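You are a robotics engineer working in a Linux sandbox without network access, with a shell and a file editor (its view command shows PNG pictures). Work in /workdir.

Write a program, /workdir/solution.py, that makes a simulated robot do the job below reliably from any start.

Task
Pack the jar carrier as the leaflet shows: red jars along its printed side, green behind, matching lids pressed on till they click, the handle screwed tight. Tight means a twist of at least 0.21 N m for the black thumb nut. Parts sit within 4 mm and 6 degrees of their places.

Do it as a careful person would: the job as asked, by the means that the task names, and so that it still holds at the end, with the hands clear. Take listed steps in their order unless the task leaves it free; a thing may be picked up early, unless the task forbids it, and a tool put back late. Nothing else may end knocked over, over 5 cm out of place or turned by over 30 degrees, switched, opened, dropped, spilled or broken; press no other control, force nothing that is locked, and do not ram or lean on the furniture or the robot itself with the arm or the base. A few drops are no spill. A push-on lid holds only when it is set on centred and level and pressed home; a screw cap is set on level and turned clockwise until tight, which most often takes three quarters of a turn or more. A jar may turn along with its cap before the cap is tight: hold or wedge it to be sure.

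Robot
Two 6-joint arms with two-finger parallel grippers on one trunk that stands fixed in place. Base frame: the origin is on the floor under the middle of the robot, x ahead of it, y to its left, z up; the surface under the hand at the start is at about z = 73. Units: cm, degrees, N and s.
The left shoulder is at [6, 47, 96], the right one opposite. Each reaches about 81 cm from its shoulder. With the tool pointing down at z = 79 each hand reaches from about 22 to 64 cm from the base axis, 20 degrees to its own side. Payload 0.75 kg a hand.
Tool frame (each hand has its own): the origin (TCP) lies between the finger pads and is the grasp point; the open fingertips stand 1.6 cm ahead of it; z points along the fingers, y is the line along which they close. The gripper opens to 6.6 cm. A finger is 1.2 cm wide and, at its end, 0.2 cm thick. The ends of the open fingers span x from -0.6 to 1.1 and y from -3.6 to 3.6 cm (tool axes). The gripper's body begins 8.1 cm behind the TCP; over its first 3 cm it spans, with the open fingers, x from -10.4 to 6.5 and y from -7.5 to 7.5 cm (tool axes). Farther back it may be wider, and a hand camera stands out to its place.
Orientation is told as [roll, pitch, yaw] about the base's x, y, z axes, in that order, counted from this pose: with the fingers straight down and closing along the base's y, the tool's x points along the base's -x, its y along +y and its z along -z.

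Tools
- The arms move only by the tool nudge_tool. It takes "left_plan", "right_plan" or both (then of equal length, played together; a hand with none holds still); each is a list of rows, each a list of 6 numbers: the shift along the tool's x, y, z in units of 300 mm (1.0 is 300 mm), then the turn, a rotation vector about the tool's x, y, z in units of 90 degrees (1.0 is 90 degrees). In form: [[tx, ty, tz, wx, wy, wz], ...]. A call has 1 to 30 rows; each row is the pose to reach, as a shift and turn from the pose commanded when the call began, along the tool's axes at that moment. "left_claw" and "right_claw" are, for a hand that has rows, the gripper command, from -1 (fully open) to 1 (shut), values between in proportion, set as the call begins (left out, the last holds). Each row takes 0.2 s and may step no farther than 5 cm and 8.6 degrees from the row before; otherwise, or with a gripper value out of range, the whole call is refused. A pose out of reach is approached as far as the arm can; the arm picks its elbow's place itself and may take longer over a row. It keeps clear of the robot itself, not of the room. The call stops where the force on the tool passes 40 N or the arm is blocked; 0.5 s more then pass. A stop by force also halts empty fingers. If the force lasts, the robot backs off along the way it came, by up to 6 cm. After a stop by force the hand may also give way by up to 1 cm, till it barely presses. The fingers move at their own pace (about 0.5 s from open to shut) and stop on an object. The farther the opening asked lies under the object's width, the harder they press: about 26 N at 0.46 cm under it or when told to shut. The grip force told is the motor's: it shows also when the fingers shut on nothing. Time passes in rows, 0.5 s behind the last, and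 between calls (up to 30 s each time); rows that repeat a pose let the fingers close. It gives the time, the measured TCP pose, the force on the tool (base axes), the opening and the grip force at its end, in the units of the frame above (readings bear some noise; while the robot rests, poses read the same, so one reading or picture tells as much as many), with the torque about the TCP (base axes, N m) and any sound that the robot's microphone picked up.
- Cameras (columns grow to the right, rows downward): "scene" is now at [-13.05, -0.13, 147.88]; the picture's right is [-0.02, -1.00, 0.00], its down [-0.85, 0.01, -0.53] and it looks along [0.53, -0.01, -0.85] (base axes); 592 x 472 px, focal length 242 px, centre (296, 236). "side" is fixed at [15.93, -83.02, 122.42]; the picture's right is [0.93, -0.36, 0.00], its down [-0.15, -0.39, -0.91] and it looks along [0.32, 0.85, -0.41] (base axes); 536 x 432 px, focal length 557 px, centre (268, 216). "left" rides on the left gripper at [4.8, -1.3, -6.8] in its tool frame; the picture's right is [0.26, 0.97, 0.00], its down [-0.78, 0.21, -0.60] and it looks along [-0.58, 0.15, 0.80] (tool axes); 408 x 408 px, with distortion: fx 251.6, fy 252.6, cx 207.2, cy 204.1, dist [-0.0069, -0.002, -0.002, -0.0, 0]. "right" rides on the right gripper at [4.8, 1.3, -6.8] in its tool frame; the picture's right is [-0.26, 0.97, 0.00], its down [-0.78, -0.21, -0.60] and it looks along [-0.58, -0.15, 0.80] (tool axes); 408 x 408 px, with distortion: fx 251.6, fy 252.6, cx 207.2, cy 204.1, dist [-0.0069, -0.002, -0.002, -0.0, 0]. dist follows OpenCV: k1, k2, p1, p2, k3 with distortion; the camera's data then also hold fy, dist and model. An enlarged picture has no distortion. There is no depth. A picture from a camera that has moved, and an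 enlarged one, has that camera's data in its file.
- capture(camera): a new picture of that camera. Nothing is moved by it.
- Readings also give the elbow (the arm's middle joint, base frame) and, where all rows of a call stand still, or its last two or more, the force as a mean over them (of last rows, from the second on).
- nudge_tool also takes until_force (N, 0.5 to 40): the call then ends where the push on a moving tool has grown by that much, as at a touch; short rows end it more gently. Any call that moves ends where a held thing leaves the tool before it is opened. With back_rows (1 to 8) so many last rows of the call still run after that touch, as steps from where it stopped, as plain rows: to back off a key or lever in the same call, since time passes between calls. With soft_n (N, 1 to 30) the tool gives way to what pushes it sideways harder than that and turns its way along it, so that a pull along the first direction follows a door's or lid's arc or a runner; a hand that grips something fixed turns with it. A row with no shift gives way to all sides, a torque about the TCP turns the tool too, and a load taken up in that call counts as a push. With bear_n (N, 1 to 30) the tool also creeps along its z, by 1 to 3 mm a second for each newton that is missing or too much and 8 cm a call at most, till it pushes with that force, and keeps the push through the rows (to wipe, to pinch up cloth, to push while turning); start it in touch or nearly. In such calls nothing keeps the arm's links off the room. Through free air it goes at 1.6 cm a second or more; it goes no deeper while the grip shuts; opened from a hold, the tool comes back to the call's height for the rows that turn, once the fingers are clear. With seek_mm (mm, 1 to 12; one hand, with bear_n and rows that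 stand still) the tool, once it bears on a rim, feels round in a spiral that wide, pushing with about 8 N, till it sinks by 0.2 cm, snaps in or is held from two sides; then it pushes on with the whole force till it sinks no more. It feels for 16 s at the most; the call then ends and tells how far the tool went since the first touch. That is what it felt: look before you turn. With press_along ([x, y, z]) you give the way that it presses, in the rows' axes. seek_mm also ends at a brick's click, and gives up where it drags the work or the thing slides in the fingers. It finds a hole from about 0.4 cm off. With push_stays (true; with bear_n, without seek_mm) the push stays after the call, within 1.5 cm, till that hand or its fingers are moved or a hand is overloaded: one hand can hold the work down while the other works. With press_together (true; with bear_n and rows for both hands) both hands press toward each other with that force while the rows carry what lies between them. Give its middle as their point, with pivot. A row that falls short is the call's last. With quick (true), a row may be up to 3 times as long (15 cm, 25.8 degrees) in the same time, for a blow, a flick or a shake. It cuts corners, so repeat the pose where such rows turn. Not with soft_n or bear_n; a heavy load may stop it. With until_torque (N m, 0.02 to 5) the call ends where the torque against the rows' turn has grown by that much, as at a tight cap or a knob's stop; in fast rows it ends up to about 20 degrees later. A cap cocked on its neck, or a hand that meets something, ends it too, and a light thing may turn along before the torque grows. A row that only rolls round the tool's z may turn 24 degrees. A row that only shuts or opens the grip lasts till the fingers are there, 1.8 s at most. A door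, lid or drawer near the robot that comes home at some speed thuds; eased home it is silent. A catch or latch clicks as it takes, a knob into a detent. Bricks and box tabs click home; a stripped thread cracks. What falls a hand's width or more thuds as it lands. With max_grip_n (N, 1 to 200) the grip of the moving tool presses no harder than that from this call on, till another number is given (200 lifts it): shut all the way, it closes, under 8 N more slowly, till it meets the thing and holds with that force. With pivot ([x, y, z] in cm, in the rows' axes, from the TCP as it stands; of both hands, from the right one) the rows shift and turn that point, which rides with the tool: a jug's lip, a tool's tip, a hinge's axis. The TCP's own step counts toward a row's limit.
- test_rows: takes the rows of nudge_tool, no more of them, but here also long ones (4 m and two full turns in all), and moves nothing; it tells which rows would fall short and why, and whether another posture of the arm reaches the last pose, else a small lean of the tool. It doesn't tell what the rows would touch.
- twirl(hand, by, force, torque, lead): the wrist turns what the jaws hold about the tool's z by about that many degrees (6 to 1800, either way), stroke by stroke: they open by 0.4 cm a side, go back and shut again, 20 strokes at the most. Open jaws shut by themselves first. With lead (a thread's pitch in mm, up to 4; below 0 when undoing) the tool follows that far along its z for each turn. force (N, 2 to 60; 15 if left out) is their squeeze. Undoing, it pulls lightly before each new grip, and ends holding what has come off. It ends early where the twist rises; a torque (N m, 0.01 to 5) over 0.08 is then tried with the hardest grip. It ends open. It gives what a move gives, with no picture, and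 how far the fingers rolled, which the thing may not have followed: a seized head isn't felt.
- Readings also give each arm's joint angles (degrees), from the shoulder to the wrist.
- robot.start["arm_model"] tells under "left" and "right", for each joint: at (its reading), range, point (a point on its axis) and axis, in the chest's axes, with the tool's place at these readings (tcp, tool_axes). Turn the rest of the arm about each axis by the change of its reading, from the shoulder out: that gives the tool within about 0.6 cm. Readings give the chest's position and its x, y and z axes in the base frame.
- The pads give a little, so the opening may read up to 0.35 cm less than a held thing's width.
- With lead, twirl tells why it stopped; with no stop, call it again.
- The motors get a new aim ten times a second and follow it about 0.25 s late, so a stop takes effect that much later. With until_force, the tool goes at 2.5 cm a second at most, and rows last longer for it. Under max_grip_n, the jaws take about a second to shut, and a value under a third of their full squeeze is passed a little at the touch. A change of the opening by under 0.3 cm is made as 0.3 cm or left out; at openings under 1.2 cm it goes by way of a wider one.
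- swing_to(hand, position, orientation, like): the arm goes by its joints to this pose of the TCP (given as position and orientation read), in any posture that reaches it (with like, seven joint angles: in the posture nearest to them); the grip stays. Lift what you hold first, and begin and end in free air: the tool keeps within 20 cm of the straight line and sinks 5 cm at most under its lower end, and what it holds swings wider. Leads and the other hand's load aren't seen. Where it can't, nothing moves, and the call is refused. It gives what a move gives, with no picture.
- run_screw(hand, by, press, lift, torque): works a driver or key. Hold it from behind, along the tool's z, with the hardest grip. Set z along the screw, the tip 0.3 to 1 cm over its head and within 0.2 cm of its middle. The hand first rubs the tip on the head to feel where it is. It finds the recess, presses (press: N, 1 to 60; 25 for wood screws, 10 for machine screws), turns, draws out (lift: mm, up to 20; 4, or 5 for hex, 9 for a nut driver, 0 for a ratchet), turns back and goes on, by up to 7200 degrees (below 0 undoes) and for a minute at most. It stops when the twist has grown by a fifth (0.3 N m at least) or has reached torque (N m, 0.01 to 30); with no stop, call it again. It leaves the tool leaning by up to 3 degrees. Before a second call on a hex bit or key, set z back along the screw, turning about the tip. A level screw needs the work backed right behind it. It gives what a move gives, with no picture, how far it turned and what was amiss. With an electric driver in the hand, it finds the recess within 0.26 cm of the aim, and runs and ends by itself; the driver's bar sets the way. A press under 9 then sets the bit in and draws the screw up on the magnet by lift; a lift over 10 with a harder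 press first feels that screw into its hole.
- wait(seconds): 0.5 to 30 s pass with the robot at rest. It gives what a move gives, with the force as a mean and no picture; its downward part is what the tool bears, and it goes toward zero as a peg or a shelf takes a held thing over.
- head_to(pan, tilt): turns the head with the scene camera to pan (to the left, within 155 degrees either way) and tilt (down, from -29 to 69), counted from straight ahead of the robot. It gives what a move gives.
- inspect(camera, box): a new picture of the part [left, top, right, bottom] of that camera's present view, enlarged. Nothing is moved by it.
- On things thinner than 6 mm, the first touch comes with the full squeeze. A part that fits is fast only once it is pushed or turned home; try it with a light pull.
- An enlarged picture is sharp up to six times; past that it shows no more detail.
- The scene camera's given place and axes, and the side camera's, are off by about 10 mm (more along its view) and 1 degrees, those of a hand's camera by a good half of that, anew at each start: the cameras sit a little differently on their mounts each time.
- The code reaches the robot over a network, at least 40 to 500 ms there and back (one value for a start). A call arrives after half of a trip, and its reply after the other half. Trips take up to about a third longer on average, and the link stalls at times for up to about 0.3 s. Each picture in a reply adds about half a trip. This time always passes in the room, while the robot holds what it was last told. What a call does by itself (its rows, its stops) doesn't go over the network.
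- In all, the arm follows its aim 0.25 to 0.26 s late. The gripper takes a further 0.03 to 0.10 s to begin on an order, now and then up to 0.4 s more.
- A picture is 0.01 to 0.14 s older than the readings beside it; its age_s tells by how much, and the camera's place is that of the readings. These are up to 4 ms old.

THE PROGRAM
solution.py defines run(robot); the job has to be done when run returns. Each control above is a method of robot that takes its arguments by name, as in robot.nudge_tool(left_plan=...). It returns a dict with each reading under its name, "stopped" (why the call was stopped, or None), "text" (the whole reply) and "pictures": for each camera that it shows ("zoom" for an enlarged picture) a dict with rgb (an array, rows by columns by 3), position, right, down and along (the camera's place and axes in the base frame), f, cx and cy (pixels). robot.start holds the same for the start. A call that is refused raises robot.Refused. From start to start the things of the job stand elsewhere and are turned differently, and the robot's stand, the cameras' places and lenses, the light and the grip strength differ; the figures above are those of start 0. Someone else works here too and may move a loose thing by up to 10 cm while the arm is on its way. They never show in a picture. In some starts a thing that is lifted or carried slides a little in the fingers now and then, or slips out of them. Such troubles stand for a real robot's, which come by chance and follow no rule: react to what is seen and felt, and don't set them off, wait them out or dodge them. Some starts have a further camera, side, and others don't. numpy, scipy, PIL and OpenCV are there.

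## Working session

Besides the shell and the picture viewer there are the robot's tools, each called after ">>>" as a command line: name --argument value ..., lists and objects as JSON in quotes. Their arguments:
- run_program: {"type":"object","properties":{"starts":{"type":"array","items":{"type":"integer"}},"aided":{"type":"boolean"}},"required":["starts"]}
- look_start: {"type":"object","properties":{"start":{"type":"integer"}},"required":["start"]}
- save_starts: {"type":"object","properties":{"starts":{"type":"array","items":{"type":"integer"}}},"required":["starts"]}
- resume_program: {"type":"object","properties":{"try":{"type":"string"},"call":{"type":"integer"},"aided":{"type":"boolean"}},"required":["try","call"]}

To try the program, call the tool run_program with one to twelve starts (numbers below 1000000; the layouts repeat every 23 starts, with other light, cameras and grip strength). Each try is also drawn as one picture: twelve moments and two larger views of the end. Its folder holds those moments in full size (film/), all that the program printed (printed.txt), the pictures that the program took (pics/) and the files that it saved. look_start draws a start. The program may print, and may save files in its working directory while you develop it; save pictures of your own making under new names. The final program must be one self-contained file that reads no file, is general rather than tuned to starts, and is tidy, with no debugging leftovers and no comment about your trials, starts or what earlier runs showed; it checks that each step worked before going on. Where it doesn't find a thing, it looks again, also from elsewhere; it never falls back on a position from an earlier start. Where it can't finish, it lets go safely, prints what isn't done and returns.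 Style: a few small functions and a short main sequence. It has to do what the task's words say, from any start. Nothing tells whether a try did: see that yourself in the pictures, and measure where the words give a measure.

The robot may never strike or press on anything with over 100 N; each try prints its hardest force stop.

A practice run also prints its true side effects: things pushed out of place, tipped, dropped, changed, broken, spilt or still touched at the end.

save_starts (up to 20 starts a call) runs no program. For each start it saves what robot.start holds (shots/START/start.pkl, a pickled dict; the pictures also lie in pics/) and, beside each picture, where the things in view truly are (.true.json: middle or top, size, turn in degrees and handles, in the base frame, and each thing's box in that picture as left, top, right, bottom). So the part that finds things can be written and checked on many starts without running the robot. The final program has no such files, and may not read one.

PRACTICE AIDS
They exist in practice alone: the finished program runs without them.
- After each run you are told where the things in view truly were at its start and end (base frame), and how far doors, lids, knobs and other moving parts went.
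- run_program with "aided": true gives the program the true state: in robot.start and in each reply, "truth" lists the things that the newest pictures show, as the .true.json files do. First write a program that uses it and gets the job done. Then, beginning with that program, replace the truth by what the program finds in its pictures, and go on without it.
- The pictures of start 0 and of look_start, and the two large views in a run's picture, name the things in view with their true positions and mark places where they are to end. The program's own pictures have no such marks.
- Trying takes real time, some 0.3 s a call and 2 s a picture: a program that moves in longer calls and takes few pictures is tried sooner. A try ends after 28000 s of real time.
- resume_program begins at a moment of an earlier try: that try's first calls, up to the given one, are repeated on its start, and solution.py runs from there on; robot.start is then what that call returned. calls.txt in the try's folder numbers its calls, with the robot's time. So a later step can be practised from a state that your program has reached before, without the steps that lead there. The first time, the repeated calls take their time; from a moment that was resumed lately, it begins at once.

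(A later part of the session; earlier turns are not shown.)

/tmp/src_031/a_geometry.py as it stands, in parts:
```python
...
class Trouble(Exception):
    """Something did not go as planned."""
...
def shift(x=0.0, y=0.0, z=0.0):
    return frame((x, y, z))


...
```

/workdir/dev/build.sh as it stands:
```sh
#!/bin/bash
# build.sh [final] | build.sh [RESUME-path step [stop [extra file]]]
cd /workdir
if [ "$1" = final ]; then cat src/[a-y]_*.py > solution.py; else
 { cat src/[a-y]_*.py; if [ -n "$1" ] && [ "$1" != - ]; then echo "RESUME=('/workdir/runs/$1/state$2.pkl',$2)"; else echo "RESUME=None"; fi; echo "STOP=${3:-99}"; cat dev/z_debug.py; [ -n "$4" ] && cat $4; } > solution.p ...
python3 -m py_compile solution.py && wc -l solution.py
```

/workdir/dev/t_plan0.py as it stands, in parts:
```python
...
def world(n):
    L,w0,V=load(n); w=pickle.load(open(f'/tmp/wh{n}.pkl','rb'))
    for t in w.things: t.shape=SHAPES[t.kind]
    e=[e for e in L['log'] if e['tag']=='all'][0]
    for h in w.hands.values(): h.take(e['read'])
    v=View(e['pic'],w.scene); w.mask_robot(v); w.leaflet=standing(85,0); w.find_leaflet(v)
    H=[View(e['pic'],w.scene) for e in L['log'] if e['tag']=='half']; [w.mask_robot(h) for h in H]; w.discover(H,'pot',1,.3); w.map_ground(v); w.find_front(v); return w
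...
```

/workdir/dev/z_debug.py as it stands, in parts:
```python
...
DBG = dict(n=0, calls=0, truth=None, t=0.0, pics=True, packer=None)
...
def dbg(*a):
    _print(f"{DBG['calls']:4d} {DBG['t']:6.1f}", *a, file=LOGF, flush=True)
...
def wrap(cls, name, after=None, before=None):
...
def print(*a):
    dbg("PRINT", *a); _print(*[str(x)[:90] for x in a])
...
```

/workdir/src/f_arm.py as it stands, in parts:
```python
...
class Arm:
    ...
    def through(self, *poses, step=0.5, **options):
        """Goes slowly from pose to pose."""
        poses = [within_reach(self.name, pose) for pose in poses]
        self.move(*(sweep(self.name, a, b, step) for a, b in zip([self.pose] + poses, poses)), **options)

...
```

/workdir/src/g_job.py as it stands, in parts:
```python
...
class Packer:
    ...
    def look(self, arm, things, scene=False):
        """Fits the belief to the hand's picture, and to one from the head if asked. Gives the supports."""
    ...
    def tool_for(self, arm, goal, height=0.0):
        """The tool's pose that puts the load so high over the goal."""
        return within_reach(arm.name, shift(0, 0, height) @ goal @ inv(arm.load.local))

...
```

```bash
cd /workdir; cat > dev/x_retrace.py <<'E'
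_tip, _back = Packer.tip_in, Packer.put_back
def tip_in(self, arm, place, rim):
    if not DBG.get("done"):
        DBG["done"] = True; c = self.world.carrier
        arm.through(self.tool_for(arm, c.pose @ place @ shift(0, 1.2, rim + 1.5)), self.tool_for(arm, c.pose @ place @ shift(0, 1.2, rim - 4.5)), free=False)
        self.look(arm, [arm.load], scene=True)
        raise Trouble("injected")
    return _tip(self, arm, place, rim)
def put_back(self, arm):
    if not DBG.get("failed"):
        DBG["failed"] = True; raise Trouble("injected")
    return _back(self, arm)
Packer.tip_in, Packer.put_back = tip_in, put_back
wrap(Packer, "retrace", None, lambda p, *a: dbg("RETRACE"))
E
dev/build.sh 031_start63 0 3 dev/x_retrace.py
```

```text
2411 solution.py
```

>>> resume_program --try "031_start63" --call 9 --aided true

```text
start 63: the program ran to its end; ended at 289 s after 117 calls; force stops 0; side effects: none; picture: runs/032_start63/film.png
truly, at the start (base frame, cm): jar carrier middle [52.9, -1.9, 80.5], turned -86.0 degrees; long divider middle [48.0, -30.3, 75.4], turned -89.0 degrees; short divider middle [41.0, -30.4, 75.4], turned -89.0 degrees; short divider middle [44.5, -30.3, 75.4], turned -89.0 degrees; smooth paste jar middle [44.1, 14.2, 76.4], turned -88.0 degrees; smooth paste jar middle [51.3, 15.9, 76.4], turned 4.0 degrees; smooth paste jar middle [58.8, 16.4, 76.4], turned -89.0 degrees; crunchy paste jar middle [39.9, 24.1, 76.4], turned -76.0 degrees; crunchy paste jar middle [50.0, 23.8, 76.4], turned -75.0 degrees; crunchy paste jar middle [70.9, 20.5, 76.4], turned -69.0 degrees; carrier handle middle [51.8, 31.4, 73.8], turned 0.0 degrees; red jar lid middle [54.2, -18.4, 73.7], turned -90.0 degrees; red jar lid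 middle [55.2, -27.0, 73.7], turned -93.0 degrees; red jar lid middle [54.1, -36.6, 73.7], turned -84.0 degrees; green jar lid middle [62.5, -18.3, 73.7], turned -90.0 degrees; green jar lid middle [62.5, -26.6, 73.7], turned -90.0 degrees
truly, at the end (base frame, cm): jar carrier middle [41.4, -1.8, 80.5], turned -87.0 degrees; long divider middle [46.2, -29.5, 74.8], turned -89.0 degrees; short divider middle [40.7, -30.4, 75.4], turned -90.0 degrees; short divider middle [44.1, -30.4, 75.4], turned -90.0 degrees; smooth paste jar middle [44.1, 14.2, 76.4], turned -88.0 degrees; smooth paste jar middle [51.3, 15.9, 76.4], turned 4.0 degrees; smooth paste jar middle [58.8, 16.4, 76.4], turned -89.0 degrees; crunchy paste jar middle [39.9, 24.1, 76.4], turned -76.0 degrees; crunchy paste jar middle [50.0, 23.8, 76.4], turned -75.0 degrees; crunchy paste jar middle [70.9, 20.5, 76.4], turned -69.0 degrees; carrier handle middle [51.8, 31.4, 73.8], turned 0.0 degrees; red jar lid middle [54.2, -18.4, 73.7], turned -90.0 degrees; red jar lid middle [55.2, -27.0, 73.7], turned -93.0 degrees; red jar lid middle [54.1, -36.6, 73.7], turned -84.0 degrees; green jar lid middle [62.5, -18.3, 73.7], turned -90.0 degrees; green jar lid middle [62.5, -26.6, 73.7], turned -90.0 degrees
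Trying again: injected
Looking again: the long divider can't be put down as it is held
Looking again: no loose long divider is to be seen
Looking again: the long divider is not where it was
Looking again: the long divider is not where it was
Looking again: the long divider is not where it was
Looking again: the long divider is not where it was
Looking again: the long divider is not where it was
<run_path>.Trouble: the long divider could not be packed
calls 126 sim 287.7 real 415
```

```bash
cd /workdir; d=runs/032_start63; n=$(grep -n "injected" $d/log.txt | head -1 | cut -d: -f1); sed -n "$((n-4)),$((n+24))p" $d/log.txt | cut -c1-175 | sed 's/ dq \[[^]]*\]//'; sed -n '/^def filled_rack/,+7p;/"rack"/p' src/b_shapes.py | cut -c1-220; grep -n "RACK_SLOTS" src/b_shapes.py | head -2; ls $d | grep -n "o0[34].*jpg" | tr '\n' ' '
```

```text
  66  142.8   look#26 right mean 0.64 n3  LOW green jar:0.13
  67  149.6  move r [4, 12] to [41.67 -2.33 83.89] lean 3 err [ 0.55 -0.03  0.73] 1.1 F [1.6, -0.2, 4.6] w 0.38
  68  149.6   look#27 scene mean 0.93 n8 long divider 0.97 d[-0.01  0.69  0.75] tilt 19.7 
  69  149.6   look#28 right mean 0.45 n3  LOW green jar:0.33 red jar:0.27
  69  149.6 PRINT Trying again: injected
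  70  158.6  move r [5, 12, 5] to [ 48.14 -31.66  85.03] lean 16 err [ 0.03 -0.13  0.15] 0.3 F [0.9, 0.9, 1.9] w 0.38
  71  158.6   look#29 scene mean 0.80 n11 long divider 0.92 d[0.   0.04 0.06] tilt 1.0 LOW short divider:0.18 short divider:0.33
  72  158.6   look#30 right mean 0.69 n8  LOW short divider:0.30 nut:0.16
  72  158.6 BRING carrier [0.  0.  0.8]
  72  158.6 PRINT Looking again: the long divider can't be put down as it is held
  72  158.6 CLEAR_HANDS
  72  158.6 PUT_ANYWHERE
  72  158.6 RETRACE
  73  163.6  move r [4] to [ 48.06 -31.92  82.97] lean 0 err [0.09 0.1  0.09] 0.3 F [2.4, 1.9, -1.4] w 0.38
  74  167.7  move r [16] to [ 48.06 -31.92  76.97] lean 0 err [0.08 0.78 0.86] 1.1 F [-3.2, 1.7, 15.1] w 0.38
  75  168.9  grip r (1.38,) w 1.36 f 0.1 F [1.2, 0.7, 0.4]
  76  171.0  move r [6] to [ 47.98 -31.89  80.93] lean 0 err [-0.15  0.02 -0.06] 0.5 F [0.0, 0.4, -1.8] w 1.36
  77  173.3  move r [7] to [ 30. -38. 100.] lean 40 err [-0.04 -0.19  0.31] 1.1 F [1.8, 0.2, 0.4] w 1.36
  77  173.3 FIND_THINGS
  80  173.3   look#31 scene mean 0.88 n20 green jar 0.92 d[ 0.01  0.01 -0.  ]; red jar 0.90 d[ 0.  0. -0.]; green jar 0.87 d[ 0.01 -0.   -0.  ] LOW short divider:0.38
  80  173.3   look#32 scene mean 0.92 n20 green jar 0.92 d[ 0.  0. -0.]; red jar 0.90 d[ 0.  0. -0.]; green jar 0.87 d[ 0.  0. -0.] 
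  80  173.3 SURVEY lacking ['long divider']
  80  173.3   look#33 scene mean 0.90 n21 long divider 0.24 d[ 0.01 -0.   -0.01] LOW long divider:0.24
  80  173.3   look#34 scene mean 0.90 n21 long divider 0.54 d[ 0.06  0.16 -0.  ] 
  81  179.8  move l [6] to [48.15 23.97 94.6 ] lean 0 err [-0.15  0.05 -0.54] 0.7 F [-3.9, 2.4, -1.4] w 6.58
  82  179.8   look#35 left mean 0.85 n7  
  82  179.8   look#36 left mean 0.85 n7 green jar 0.81 d[-0. -0.  0.]; red jar 0.69 d[0.   0.   0.01]; green jar 0.90 d[ 0. -0.  0.] 
  82  179.8 SURVEY lacking ['long divider']
  83  184.3  move l [6] to [ 30.  38. 100.] lean 40 err [0.07 0.05 0.38] 1.3 F [1.9, -0.4, 0.1] w 6.58
    "rack": Shape([block((-4.75, 4.75), (-5, 5), (0, 1.4))], "wood",
def filled_rack(dividers):
    """The rack as one shape with the (kind, place) pairs that stand in it."""
    blocks = [block(*(np.sort(apply(place, SHAPES[kind].corners), 0)[[0, -1]].T)) for kind, place in dividers]
    spots = [apply(place, SHAPES[kind].spots[1::2]) for kind, place in dividers] or [SHAPES["rack"].spots]
    spots = [apply(place, SHAPES[kind].spots[1::2]) for kind, place in dividers] or [SHAPES["rack"].spots]
    return Shape(SHAPES["rack"].solids + blocks, "wood", np.vstack(spots))
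    return Shape(SHAPES["rack"].solids + blocks, "wood", np.vstack(spots))


TIP, PAD_X = 1.6, 0.15
142:RACK_SLOTS = (-3.5, 0.0, 3.5)
158:RACKED = [(kind, shift(x, 0, 0.6)) for kind, x in zip(("short divider", "short divider", "long divider"), RACK_SLOTS)]
64:o030_right.jpg 66:o031_scene.jpg 68:o032_scene.jpg 70:o033_scene.jpg 72:o034_scene.jpg 74:o035_left.jpg 76:o036_left.jpg 78:o037_right.jpg 80:o038_right.jpg 82:o039_left.jpg 84:o040_left.jpg 86:o041_right.jpg 88:o042_right.jpg 90:o043_scene.jpg 92:o044_scene.jpg 94:o045_scene.jpg 96:o046_scene.jpg 98:o047_scene.jpg 100:o048_right.jpg 102:o049_scene.jpg 
```

```bash
cd /workdir; d=runs/032_start63; python3 dev/mont.py /tmp/m.jpg 3 0.5 $d/o029_scene.jpg $d/o030_right.jpg $d/o037_right.jpg; python3 -c "
import cv2;im=cv2.imread('/tmp/m.jpg');print(im.shape)"; grep -n "rack" src/b_shapes.py | cut -c1-200; sed -n '/"rack": Shape/,+3p' src/b_shapes.py
```

```text
(472, 1776, 3)
147:    "rack": Shape([block((-4.75, 4.75), (-5, 5), (0, 1.4))], "wood",
162:def filled_rack(dividers):
163:    """The rack as one shape with the (kind, place) pairs that stand in it."""
165:    spots = [apply(place, SHAPES[kind].spots[1::2]) for kind, place in dividers] or [SHAPES["rack"].spots]
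166:    return Shape(SHAPES["rack"].solids + blocks, "wood", np.vstack(spots))
    "rack": Shape([block((-4.75, 4.75), (-5, 5), (0, 1.4))], "wood",
                  [(x, y, 1.4) for x in (-4, -1.7, 1.7, 4) for y in (-4, 0, 4)]),
    "handle": Shape([block((-1.1, 1.1), (-12, 12), (0, 1.6))], "wood", line((0, -12, 1.3), (0, 12, 1.3), 2),
                    [ring(0.47, 1.6, 14, y=y) for y in (-STUD_Y, STUD_Y)]),
```

View /tmp/m.jpg

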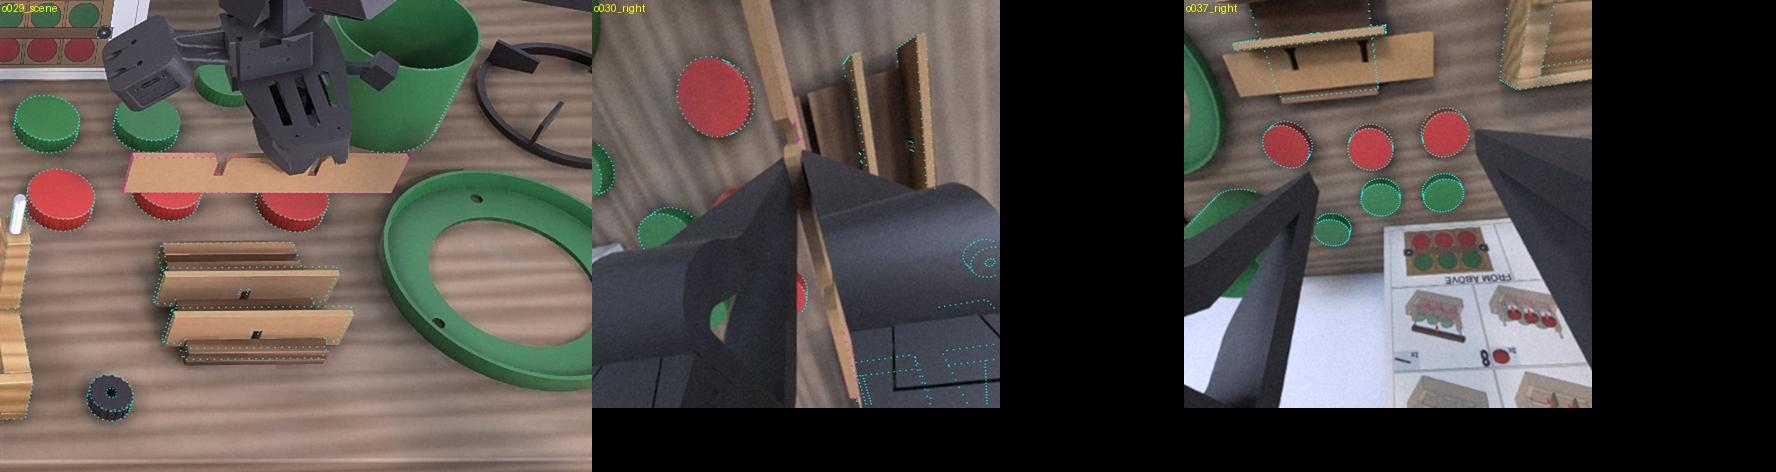

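```bash
cd /workdir && export OMP_NUM_THREADS=1 OPENBLAS_NUM_THREADS=1; wc -l src/*.py; cat dev/x_retrace.py; ls runs | tail -30
```

```text
   132 src/a_geometry.py
   196 src/b_shapes.py
   312 src/c_vision.py
   428 src/d_world.py
   389 src/e_planning.py
   160 src/f_arm.py
   657 src/g_job.py
  2274 total
_tip, _back = Packer.tip_in, Packer.put_back
def tip_in(self, arm, place, rim):
    if not DBG.get("done"):
        DBG["done"] = True; c = self.world.carrier
        arm.through(self.tool_for(arm, c.pose @ place @ shift(0, 1.2, rim + 1.5)), self.tool_for(arm, c.pose @ place @ shift(0, 1.2, rim - 4.5)), free=False)
        self.look(arm, [arm.load], scene=True)
        raise Trouble("injected")
    return _tip(self, arm, place, rim)
def put_back(self, arm):
    if not DBG.get("failed"):
        DBG["failed"] = True; raise Trouble("injected")
    return _back(self, arm)
Packer.tip_in, Packer.put_back = tip_in, put_back
wrap(Packer, "retrace", None, lambda p, *a: dbg("RETRACE"))
027_start4
027_start7
027_start9
028_start23
029_start24
030_start25
030_start29
030_start30
030_start31
030_start32
030_start34
030_start41
030_start42
030_start51
030_start56
030_start59
030_start61
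031_start46
031_start47
031_start49
031_start50
031_start58
031_start60
031_start62
031_start63
031_start74
031_start80
031_start82
031_start84
032_start63
```

```bash
cd /workdir && cat src/g_job.py
```

```text
# ---------------------------------------------------------------- the job

HALVES, WHOLE = ((30, 76, -4, 44), (30, 76, -44, 4)), (30, 76, -44, 44)
LOOKOUTS = [(hand, pinch(x, y * side, TABLE + 20, -10 * side, 0)) for x, y in ((48, 24), (40, 12)) for hand, side in SIDE.items()]
ENTRIES = {"long divider": POST_TOP - FLOOR, "short divider": WALL_TOP - FLOOR, "jar": WALL_TOP - FLOOR,
           "lid": 1.2, "handle": STUD_TOP - POST_TOP, "nut": STUD_TOP - HANDLE_TOP}
UPSETS = ("jar", "handle")
THREAD, PITCH, NUT_GRASP = 0.8, 0.125, 2.2
TIGHT, WRIST_FRICTION = 0.21, 0.09
ON_STUD = spread((0.04, 0.04, 0.08), (0.3, 0.3, 0))


def aim_for(step):
    """The share of the allowed error that is aimed for. A jar is centred once more by its lid."""
    return {"lid": 0.55, "short divider": 0.6}.get(step.kind, 0.8)


def backing(support, thing, unseen):
    """The best support for a thing or for something that rests on it."""
    return max((value for other, value in support.items() if thing in other.chain()), default=unseen)


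class Packer:
    def __init__(self, robot):
        self.robot, self.world = robot, World(robot.start)
        self.planner = Planner(self.world)
        self.arms = {name: Arm(robot, hand) for name, hand in self.world.hands.items()}
        self.homes, self.dropped = {}, []

    # ---- looking

    def scene_view(self, area):
        corners = box_corners(area[:2], area[2:], (TABLE, TABLE + 9))
        pixels = self.overview.project(corners).clip(0, self.overview.free.shape[::-1])
        box = [int(value) for value in (*pixels.min(0), *pixels.max(0))]
        view = View(self.robot.inspect(camera="scene", box=box)["pictures"]["zoom"], self.world.scene)
        self.world.mask_robot(view)
        return view

    def hand_view(self, arm):
        view = arm.hand.view(self.robot.capture(camera=arm.name)["pictures"][arm.name])
        self.world.mask_robot(view)
        return view

    def table_views(self):
        return [self.scene_view(area) for area in HALVES], self.scene_view(WHOLE)

    def first_look(self):
        self.robot.head_to(pan=0, tilt=48)
        for arm in self.arms.values():
            arm.swing_to_park()
        picture = self.robot.capture(camera="scene")["pictures"]["scene"]
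        self.world.scene.put(camera_pose(picture), SCENE_DOUBT)
        self.overview = View(picture, self.world.scene)
        halves, whole = self.table_views()
        self.world.level_camera(halves)
        self.world.find_leaflet(whole)
        self.world.survey(halves, whole)
        for arm in self.arms.values():
            view = arm.hand.view(self.robot.capture(camera=arm.name)["pictures"][arm.name])
            arm.hand.calibrate_mount([view, View(self.robot.start["pictures"][arm.name], arm.hand.camera)])
            self.world.mask_robot(view)
            self.world.track([view], [])
        self.world.map_ground(whole)
        self.world.find_front(whole)
        self.search()

    def search(self, upset=()):
        """Looks with the hands' cameras for whatever the head's does not show."""
        for hand, pose in LOOKOUTS:
            if self.world.lacking():
                self.travel(self.arms[hand], pose, 6.6)
                view = self.hand_view(self.arms[hand])
                self.world.track([view], [])
                self.world.survey([view], view, upset)

    def look(self, arm, things, scene=False):
        """Fits the belief to the hand's picture, and to one from the head if asked. Gives the supports."""
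        for thing in things:
            thing.loosen()
        support = {}
        if scene:
            x, y = arm.pose[:2, 3]
            support = self.world.track([self.scene_view((x - 14, x + 14, y - 17, y + 17))], things)
        doubtful = [thing for thing in things if support.get(thing, 0) < 0.8 and (thing.shape.round or not thing.holder)]
        for thing, value in self.world.track([self.hand_view(arm)], doubtful).items():
            support[thing] = max(value, support.get(thing, 0))
        return support

    def find_things(self, step):
        """Checks where everything is, and searches for what is gone, from the head and then from the hands."""
        world = self.world
        halves, whole = self.table_views()
        world.review(halves)
        world.survey(halves, whole, UPSETS)
        for thing in (thing for thing in self.dropped if thing.lost):
            world.retrieve(halves, thing, [self.homes[thing], self.seat_of(step)])
        self.dropped = [thing for thing in self.dropped if thing.lost]
        world.map_ground(whole)
        self.search(UPSETS)

    # ---- moving an arm about

    def travel(self, arm, pose, opening=None):
        self.park(self.arms[OTHER[arm.name]])
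        self.go(arm, pose, opening)

    def go(self, arm, pose, opening=None):
        width = max(arm.hand.width, opening or 0)
        arm.move(*self.planner.route(arm.name, arm.pose, pose, width, arm.load, 2.5 if arm.load else 4.0), opening=opening)

    def park(self, arm):
        try:
            if not arm.parked:
                self.go(arm, tool_at(*PARKS[arm.name]))
                arm.parked = True
        except Trouble:
            if arm.pose[2, 3] < TABLE + 18:
                raise
        if arm.adrift or not arm.parked:
            arm.swing_to_park()

    def hover(self, arm, target, things, tolerance, lever=3.0, scene=False):
        """Brings the tool onto the pose that `target` gives, as exactly as the pictures tell. Gives the supports."""
        for _ in range(4):
            arm.lower(target())
            support = self.look(arm, things, scene)
            if arm.miss(target(), lever) < tolerance:
                break
            if arm.miss(target(), lever) > 1.6:
                raise Trouble(f"the {things[0]} has shifted")
        return support

    # ---- taking and letting go

    def approach(self, arm, thing, plan):
        """Brings the open fingers round a thing."""
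        grasp = inv(thing.pose) @ plan.source @ plan.grasp.tool
        clear = (TABLE + WALL_TOP if thing.kind == "carrier" else thing.top) - (thing.pose @ grasp)[2, 3] + TIP
        before = thing.pose

        def target(height):
            return within_reach(arm.name, shift(0, 0, height) @ thing.pose @ grasp)

        towering = max((jar.top - thing.top for jar in self.world.known("jar") if norm((jar.pose - before)[:2, 3]) < 9), default=0)
        self.travel(arm, target(clear + 2.0 + max(0, towering)), min(6.6, plan.grasp.width + 1.4))
        rack = [thing.parent] if getattr(thing.parent, "kind", "") == "rack" else []
        if backing(self.look(arm, rack + [thing], scene=True), thing, 0) < 0.55 or norm((thing.pose - before)[:3, 3]) > 1.2:
            raise Trouble(f"the {thing} is not where it was")
        if self.hover(arm, lambda: target(clear + 0.4), [thing], 0.18).get(thing, 1) < 0.3:
            raise Trouble(f"the {thing} has been moved")
        arm.lower(target(0), free=False)
        if arm.pose[2, 3] - target(0)[2, 3] > 1.0:
            raise Trouble(f"the fingers did not get round the {thing}")
        return grasp

    def pick(self, arm, thing, plan):
        grasp = self.approach(arm, thing, plan)
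        x, _, z, _, pitch, _ = untwist(inv(arm.pose) @ thing.pose @ grasp)
        arm.grip(0)
        if not arm.holds(thing.kind):
            raise Trouble(f"the fingers did not close on the {thing}")
        self.homes[thing] = thing.parent, thing.pose
        thing.hold(arm.hand, twist((x, 0, z, 0, pitch, 0)) @ inv(plan.grasp.tool))
        arm.load, arm.took = thing, arm.pose

    def withdraw(self, arm, top):
        """Opens the fingers a little and draws them up, to above that height."""
        arm.load = None
        arm.grip(min(6.6, arm.hand.width + 1.0))
        arm.through(shift(0, 0, np.clip(top + TIP + 1.5 - arm.pose[2, 3], 1, 5.5)) @ arm.pose, step=0.8)

    def release(self, arm, parent, level):
        thing = arm.load
        thing.set_down(parent, level)
        self.withdraw(arm, thing.top)
        beside = self.world.known("short divider") if thing.packed and thing.kind in ("jar", "lid") else []
        if self.look(arm, [thing] + beside, scene=True).get(thing, 1) < 0.5:
            if "divider" in thing.kind:
                self.give_up_on(thing)
            raise Trouble(f"the {thing} did not stay where it was put")

    def give_up_on(self, thing):
        thing.lost, thing.holder = True, None
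        self.dropped.append(thing)

    # ---- putting things down

    def tool_for(self, arm, goal, height=0.0):
        """The tool's pose that puts the load so high over the goal."""
        return within_reach(arm.name, shift(0, 0, height) @ goal @ inv(arm.load.local))

    def stance(self, arm, goal):
        """The goal, turned the way round in which the load is best put there as it is held now."""
        cost, pose = self.planner.as_held(arm.load, goal)
        if cost >= NEVER:
            raise Trouble(f"the {arm.load} can't be put down as it is held")
        return pose

    def sink(self, arm, pose, tolerance, forces=(4, 8)):
        """Pushes harder and harder till the tool is about down at the pose. Tells how far above it stays."""
        last = 0
        for force in forces:
            if arm.pose[2, 3] - pose[2, 3] < tolerance:
                break
            arm.press(pose, force, last)
            last = force
        return arm.pose[2, 3] - pose[2, 3]

    def bring(self, arm, base, place):
        """Holds the load over its place on the base, or on the table. Gives that place, turned as the load is to go in."""
        thing = arm.load
        for _ in range(3):
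            held, origin = thing.local, base.pose if base else np.eye(4)
            goal = self.stance(arm, origin @ place)
            self.travel(arm, self.tool_for(arm, goal, ENTRIES[thing.kind] + 2.5 if base else 2.0))
            if backing(self.look(arm, [thing, base] if base else [thing], scene=True), base, 1) < 0.5:
                raise Trouble(f"the {base} is not where it was")
            if norm(untwist(inv(held) @ thing.local) * (1, 1, 1, 8, 8, 0)) < (0.5 if base else 1.0):
                break
        return inv(origin) @ goal

    def put_on_table(self, arm, goal):
        pose = self.tool_for(arm, self.bring(arm, None, goal))
        arm.lower(pose, free=False)
        if self.sink(arm, pose, 0.05, (3,)) > 0.7:
            raise Trouble(f"the {arm.load} met something on the table")
        self.release(arm, None, TABLE)

    def tip_in(self, arm, place, rim):
        """Brings a divider past a rim one end after the other, each held off from its side."""
        thing, carrier = arm.load, self.world.carrier
        slant = np.degrees(0.62 / thing.shape.radius)

        def target(along, height, angle):
            return self.tool_for(arm, carrier.pose @ place @ shift(0, along, rim + height) @ turn("x", angle))

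        arm.through(target(0, 2.0, 0))
        self.hover(arm, lambda: target(0.35, 1.15, slant), [thing, carrier], 0.18, 6.0, scene=True)
        arm.through(target(0.4, 0, slant), target(-0.45, -0.1, slant), target(-0.45, -0.8, 0), step=0.3, free=False)
        self.sink(arm, target(-0.45, -0.8, 0), 0.4)
        self.look(arm, [thing], scene=True)
        if apply(inv(carrier.pose @ place) @ thing.pose, thing.shape.corners[::2])[:, 2].max() > rim - 0.15:
            raise Trouble(f"the {thing} caught on a rim")

    def seat(self, arm, base, place):
        pose = self.tool_for(arm, base.pose @ place)
        arm.through(pose, step=0.4, free=False)
        if self.sink(arm, pose, 0.05, (3, 6, 10)) > 0.4:
            raise Trouble(f"the {arm.load} did not go home")
        arm.press(arm.pose, 1.5, 1.5)

    def centre(self, arm, place):
        """Shifts the load where it stands till it is at its place, aiming off by what the arm falls short."""
        thing, carrier, aim = arm.load, self.world.carrier, np.zeros(2)
        for _ in range(4):
            self.look(arm, [thing])
            goal = min(stances(thing.kind, carrier.pose @ place), key=lambda pose: norm(pose - thing.pose))
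            if arm.miss(self.tool_for(arm, goal), 0 if thing.shape.round else 5) < (0.13 if thing.kind == "lid" else 0.2):
                break
            pose = self.tool_for(arm, shift(*aim) @ goal)
            arm.through(shift(0, 0, 0.3) @ pose, pose, step=0.2, free=False)
            aim = (aim + 0.7 * (goal - thing.pose)[:2, 3]).clip(-0.3, 0.3)
            if thing.kind == "lid":
                jar = self.occupant("jar", shift(0, 0, -LID_SEAT) @ place)
                jar.put(standing(*thing.pose[:2, 3], 0, jar.pose[2, 3]), jar.play(), carrier)

    def fit_divider(self, arm, base, place):
        for rim in (POST_TOP, WALL_TOP) if arm.load.kind == "long divider" else (WALL_TOP,):
            self.tip_in(arm, place, rim - FLOOR)
        self.seat(arm, base, place)

    def fit_jar(self, arm, base, place):
        self.hover(arm, lambda: self.tool_for(arm, base.pose @ place, ENTRIES["jar"] + 0.5), [arm.load, base], 0.2)
        self.seat(arm, base, place)

    def fit_lid(self, arm, jar, place):
        self.hover(arm, lambda: self.tool_for(arm, jar.pose @ place, ENTRIES["lid"] + 0.5), [arm.load, jar], 0.15)
        pose, last, arm.heard = self.tool_for(arm, jar.pose @ place), 0, ""
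        arm.through(shift(0, 0, 0.6) @ pose, step=0.3, free=False)
        for force in (5, 16, 21, 26, 32):
            arm.press(pose, force, last)
            last = force
            if arm.heard or arm.pose[2, 3] - pose[2, 3] > 0.7:
                break
        arm.press(arm.pose, 1.0, last)
        if not arm.heard:
            raise Trouble(f"the {arm.load} did not click")

    def threaded(self, arm, place):
        """How far the studs stand in the held handle's holes, by what the pictures show."""
        self.look(arm, [arm.load, self.world.carrier], scene=True)
        holes = apply(inv(self.world.carrier.pose) @ arm.load.pose, [(0, y, 0) for y in (-STUD_Y, STUD_Y)])
        return STUD_TOP - holes[:, 2]

    def fit_handle(self, arm, base, place):
        def target(height):
            return self.tool_for(arm, base.pose @ place, ENTRIES["handle"] + height)

        self.hover(arm, lambda: target(0.6), [arm.load, base], 0.12, STUD_Y, scene=True)
        arm.lower(target(0), free=False)
        for radius in (0, 0.3, 0.55):
            if radius:
                arm.rub(target(0), 5, radius)
            arm.press(target(0), 6, 5 if radius else 0)
            if self.threaded(arm, place).min() > 0.25:
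                return self.seat(arm, base, place)
        raise Trouble("the handle did not find the studs")

    def fit_nut(self, arm, base, place):
        """Slides a nut down its stud to where the thread begins."""
        def target(height):
            return self.tool_for(arm, base.pose @ place, height)

        self.hover(arm, lambda: target(ENTRIES["nut"] + 0.6), [arm.load, base], 0.12, scene=True)
        arm.lower(target(ENTRIES["nut"] - 0.3), free=False)
< truncated lines 318-349 >
...24 else 7) - WRIST_FRICTION
            nut.base = shift(0, 0, -min(height, PITCH * (arm.hand.angles[5] - start) / 360)) @ nut.base
            if nut.twist > TIGHT:
                break
            arm.grip(WIDTHS["nut"] + 1.0)
            arm.through(raised(arm.pose, nut.pose[2, 3] + NUT_GRASP + 0.8))
        self.withdraw(arm, nut.top)
        arm.roll(-arm.hand.angles[5])
        self.look(arm, [nut, carrier], scene=True)

    def insert(self, arm, step):
        """Fits the load at the step's place, with a fresh start if it catches."""
        thing, base = arm.load, self.seat_of(step)[0]
        fit = getattr(self, "fit_" + thing.kind.split()[-1])
        for attempts_left in (2, 1, 0):
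            place = self.bring(arm, base, shift(0, 0, LID_SEAT) if thing.kind == "lid" else step.place)
            try:
                return fit(arm, base, place)
            except Trouble as trouble:
                if not attempts_left or not arm.holds(thing.kind):
                    raise
                print(f"Trying again: {trouble}")
            if not thing.shape.round:
                self.present(arm)

    def present(self, arm):
        """Shows the side of a long load to the head's camera, to learn how it hangs in the fingers."""
        self.travel(arm, self.tool_for(arm, self.homes[arm.load][1], 8.0))
        arm.load.fade(1.0, arm.load.play())
        self.look(arm, [arm.load], scene=True)

    # ---- making room and reach

    def set_aside(self, thing, plan):
        if plan.cost >= NEVER:
            raise Trouble(f"there is no room for the {thing}")
        self.pick(self.arms[plan.hand], thing, plan)
        self.put_on_table(self.arms[plan.hand], plan.goal)

    def own_hand(self, thing, carrier):
        """The hand that will pack a loose thing when the carrier has that pose."""
        if thing.kind != "nut":
            return next(step.hand for step in STEPS if step.kind == thing.kind)
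        others = [nut.pose[1, 3] for nut in self.world.known("nut") if nut is not thing]
        stud = apply(carrier, (0, STUD_Y if thing.pose[1, 3] > max(others, default=0) else -STUD_Y, 0))
        return "left" if stud[1] > 0 else "right"

    def pass_on(self, thing, hand):
        """Brings a thing within that hand's reach, if it is not and there is a spot for it."""
        if not self.planner.reaches(thing, hand) and (plan := self.planner.via_table(thing, None, hand)).cost < 18:
            self.set_aside(thing, plan)

    def clear_way(self, pose, blockers):
        """Takes these things out of the carrier's way to a pose. The nuts go to their hands first, while there is room."""
        reserved = [(self.world.carrier.shape, way) for way in self.planner.slide([pose])[0]]
        nuts = [nut for nut in self.world.known("nut") if not nut.packed]
        hands = {thing: self.own_hand(thing, pose) for thing in nuts + blockers}
        for thing, hand in hands.items():
            before = thing.pose[:2, 3]
            self.pass_on(thing, hand)
            if thing in blockers or norm(thing.pose[:2, 3] - before) > 2:
                plans = (self.planner.via_table(thing, None, name, reserved) for name in (hand, OTHER[hand]))
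                self.set_aside(thing, next((plan for plan in plans if plan.cost < 30), NO_PLAN))

    def draw_carrier(self, steps, insist=False):
        """Slides the carrier to where these steps are better reached, after clearing its way."""
        carrier, planner = self.world.carrier, self.planner
        now = NEVER if insist else planner.strain(carrier.pose[None], steps)[0]
        for cost, pose, blockers in itertools.islice(planner.work_poses(steps), 40):
            if cost > now - 2:
                break
            with supposing(carrier, carrier.pose, blockers):
                movable = planner.direct(carrier, pose).cost < NEVER
            with supposing(carrier, pose, blockers):
                ready = movable and self.next_move(steps[0])[0].cost < 16
            if ready:
                self.clear_way(pose, blockers)
                return self.pull(pose)

    def pull(self, pose):
        carrier = self.world.carrier
        plan = self.planner.direct(carrier, pose)
        arm = self.arms[plan.hand]
        self.approach(arm, carrier, plan)
        arm.grip(0)
        grasp = inv(carrier.pose) @ arm.pose
        arm.move(sweep(arm.name, arm.pose, pose @ grasp, 0.5), free=False)
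        moved = arm.pose @ inv(grasp)
        carrier.slid_to(standing(*moved[:2, 3], yaw_of(moved)), 0.5, 2)
        self.withdraw(arm, arm.pose[2, 3] + 1)
        if self.look(arm, [carrier], scene=True).get(carrier, 0) < 0.5:
            raise Trouble("the carrier did not follow")

    def drag(self, thing):
        plan = self.planner.drag_plan(thing)
        if plan.cost >= NEVER:
            raise Trouble(f"the {thing} is out of reach")
        arm = self.arms[plan.hand]
        self.approach(arm, thing, plan)
        arm.press(plan.source @ plan.grasp.tool, 5)
        arm.draw(plan.goal @ plan.grasp.tool, 5)
        thing.slid_to(plan.goal @ inv(thing.rest), 0.8, 4)
        arm.through(shift(0, 0, 3) @ arm.pose)
        if self.look(arm, [thing], scene=True).get(thing, 0) < 0.8:
            thing.lost = True
            raise Trouble(f"the {thing} did not follow")

    def stand_up(self, thing, needed):
        """Makes one move toward setting a toppled thing upright. If it is needed now, a jar in its way is moved."""
        if thing.kind == "handle":
            return self.drag(thing)
        plan = self.planner.righting(thing)
        others = [jar for jar in self.world.known("jar") if not jar.packed and not toppled(jar.pose)]
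        if plan.cost < NEVER:
            self.set_aside(thing, plan)
        elif needed and others:
            nearest = min(others, key=lambda jar: norm((jar.pose - thing.pose @ shift(0, 0, JAR_TOP / 2))[:2, 3]))
            self.set_aside(nearest, self.planner.via_table(nearest, None, "left"))

    # ---- the steps

    def occupant(self, kind, place):
        """The thing of a kind that is at a place in the carrier, if one is."""
        goal = self.world.carrier.pose @ place
        return next((thing for thing in self.world.known(kind) if norm((thing.pose - goal)[:3, 3]) < 2.2), None)

    def seat_of(self, step):
        """What a step's thing rests on, and its pose there."""
        jar = step.kind == "lid" and self.occupant("jar", shift(0, 0, -LID_SEAT) @ step.place)
        return (jar, jar.pose @ shift(0, 0, LID_SEAT)) if jar else (self.world.carrier, self.world.carrier.pose @ step.place)

    def loose(self, step):
        placed = [self.occupant(other.kind, other.place) for other in STEPS if other.kind == step.kind]
        things = [t for t in self.world.known(step.kind) if t.colour == step.colour and not (t.packed and t in placed)]
        things = [thing for thing in things if not toppled(thing.pose)]
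        return [thing for thing in things if self.planner.in_carrier(thing.pose)] or things

    def fault(self, step):
        """How far the step's thing is from its place, as a share of what is allowed.
        The walls hold a divider's ends, and a notch holds a short one's middle."""
        thing = self.world.known("carrier") and self.occupant(step.kind, step.place)
        if not thing or not thing.packed or step.kind == "nut" and thing.twist < TIGHT:
            return np.inf
        offset = inv(self.world.carrier.pose @ step.place) @ thing.pose
        yaw = 0 if thing.shape.round else (yaw_of(offset) + 90) % 180 - 90
        free = {"long divider": [0, 2], "short divider": [2]}.get(step.kind, [0, 1, 2])
        return max(norm(offset[free, 3]) / 0.4, np.hypot(tilt_of(offset), yaw) / 6)

    def next_move(self, step):
        return self.planner.onward(self.loose(step), self.world.carrier.pose @ step.place, step.hand)

    def fetch(self, steps):
        """Picks up a thing for the first step, by way of the table if no one grasp serves both ends."""
        for _ in range(5):
            plan, thing, via_table = self.next_move(steps[0])
            if thing is None:
                raise Trouble(f"no loose {steps[0]} is to be seen")
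            if plan.cost > 14 and thing.kind == "lid" and self.planner.grip_cost(thing, thing.pose) > 5:
                self.drag(thing)
            elif plan.cost > 30:
                self.draw_carrier(steps, insist=True)
            elif via_table:
                self.set_aside(thing, plan)
            else:
                self.pick(self.arms[plan.hand], thing, plan)
                return self.arms[plan.hand]
        raise Trouble(f"the {thing} can't be brought to its place")

    def place(self, steps):
        """Brings a thing to the first step's place."""
        step = steps[0]
        arm = self.fetch(steps)
        arm.load.packed = False
        self.insert(arm, step)
        arm.load.packed = True
        self.settle(arm, step)

    def adjust(self, thing, step, detour=None):
        """Shifts a thing that sits at its place to the middle of it."""
        plan = self.planner.direct(thing, thing.pose)
        if plan.cost >= NEVER:
            raise Trouble(f"the {thing} sits badly and is out of reach")
        self.pick(self.arms[plan.hand], thing, plan)
        if detour is not None:
            self.centre(self.arms[plan.hand], detour @ step.place)
        self.settle(self.arms[plan.hand], step)

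    def straighten(self, divider, step):
        """Pushes a skewed short divider straight with the front jar that it leans toward."""
        x, y = (inv(self.world.carrier.pose) @ divider.pose)[:2, 1]
        side = -np.sign(x * y)
        cell = np.array([-CELL_X, step.place[1, 3] + side * CELL_X])
        pushers = [other for other in STEPS if norm(other.place[:2, 3] - cell) < 1 and self.fault(other) < 2]
        if not pushers:
            return self.adjust(divider, step)
        self.adjust(self.occupant(pushers[-1].kind, pushers[-1].place), pushers[-1], shift(0, -0.55 * side))

    def settle(self, arm, step):
        base, pose = self.seat_of(step)
        if step.kind in ("short divider", "jar", "lid"):
            self.centre(arm, step.place)
        self.release(arm, base, arm.load.pose[2, 3] if step.kind == "nut" else pose[2, 3])

    def pack(self, steps):
        """Does what the first step still needs."""
        step = steps[0]
        thing = self.occupant(step.kind, step.place)
        if thing and "divider" in step.kind and self.fault(step) > 1.5 and self.fault(STEPS[3]) > 2:
            thing.packed = False
        if not thing or not thing.packed:
            self.place(steps)
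        elif step.kind == "short divider":
            self.straighten(thing, step)
        elif step.kind != "nut":
            self.adjust(thing, step)
        if step.kind == "nut" and self.occupant("nut", step.place):
            self.tighten(self.occupant("nut", step.place), step)

    def put_back(self, arm):
        """Puts a thing that could not be packed back where it was taken."""
        parent, pose = self.homes[arm.load]
        if parent is None:
            return self.put_on_table(arm, pose)
        place = inv(parent.pose) @ pose
        if parent.kind == "rack":
            place = min((slot for _, slot in RACKED), key=lambda slot: norm(slot - place))
        place = self.bring(arm, parent, place)
        self.hover(arm, lambda: self.tool_for(arm, parent.pose @ place, 1.5), [arm.load, parent], 0.15, 6.0, scene=True)
        self.seat(arm, parent, place)
        self.release(arm, parent, (parent.pose @ place)[2, 3])

    def put_anywhere(self, arm):
        for spot in self.planner.free_spots(arm.load, arm.name, arm.name, []):
            if self.planner.as_held(arm.load, spot)[0] < 20:
                return self.put_on_table(arm, spot)

    def retrace(self, arm):
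        """Takes the tool back to where it took its load, which levels out in the fingers as it touches down."""
        self.travel(arm, within_reach(arm.name, shift(0, 0, 6) @ arm.took))
        arm.through(arm.took, step=0.4, free=False)

    def clear_hands(self):
        """Empties both hands and parks them."""
        for arm in self.arms.values():
            for put in (self.put_back, self.put_anywhere, self.retrace):
                if arm.load and arm.holds(arm.load.kind) and not arm.load.packed:
                    with contextlib.suppress(Trouble):
                        put(arm)
            if arm.load:
                self.give_up_on(arm.load)
            if arm.load or arm.reading("grasp_force") > 3:
                self.withdraw(arm, arm.pose[2, 3])
            self.park(arm)

    def recover(self, step):
        self.clear_hands()
        self.find_things(step)
        for thing in 3 * self.world.known():
            if toppled(thing.pose):
                self.stand_up(thing, thing.kind == step.kind and thing.colour == step.colour and not self.loose(step))

    def achieve(self, number):
        """Works at a step till the pictures show it done. It asks for less margin with every attempt."""
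        step, stopped = STEPS[number], False
        for allowed in np.linspace(aim_for(step), 1.0, 7):
            try:
                if stopped:
                    self.recover(step)
                    if self.fault(step) < allowed:
                        return
                if (number in (0, 1, 3) or stopped) and self.fault(step) > 2.5:
                    self.draw_carrier(STEPS[number:])
                self.pack(STEPS[number:])
                stopped = self.fault(step) > 2
                if self.fault(step) < allowed:
                    return
            except Trouble as trouble:
                stopped = True
                print(f"Looking again: {trouble}")
        if self.fault(step) > 2:
            raise Trouble(f"the {step} could not be packed")

    def inspect(self, numbers):
        """Looks at the carrier with the hands out of the way. Gives those of the steps that are not done."""
        self.clear_hands()
        x, y = self.world.carrier.pose[:2, 3]
        packed = [thing for thing in self.world.known() if thing.packed]
        for thing in packed:
            thing.loosen()
        self.world.track([self.scene_view((x - 10, x + 16, y - 16, y + 16))], packed)
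        return [number for number in numbers if self.fault(STEPS[number]) > aim_for(STEPS[number]) + 0.1]


def run(robot):
    packer = Packer(robot)
    try:
        packer.first_look()
        for stage in STAGES:
            for number in stage:
                packer.achieve(number)
            for number in packer.inspect(sorted({*SHORTS, *stage})):
                packer.achieve(number)
        packer.clear_hands()
    except Trouble as trouble:
        print(f"Giving up: {trouble}")
        with contextlib.suppress(Trouble):
            packer.clear_hands()
    undone = [str(step) for step in STEPS if packer.fault(step) > 1]
    print("Not done: " + ", ".join(undone) if undone else "The carrier is packed.")
```

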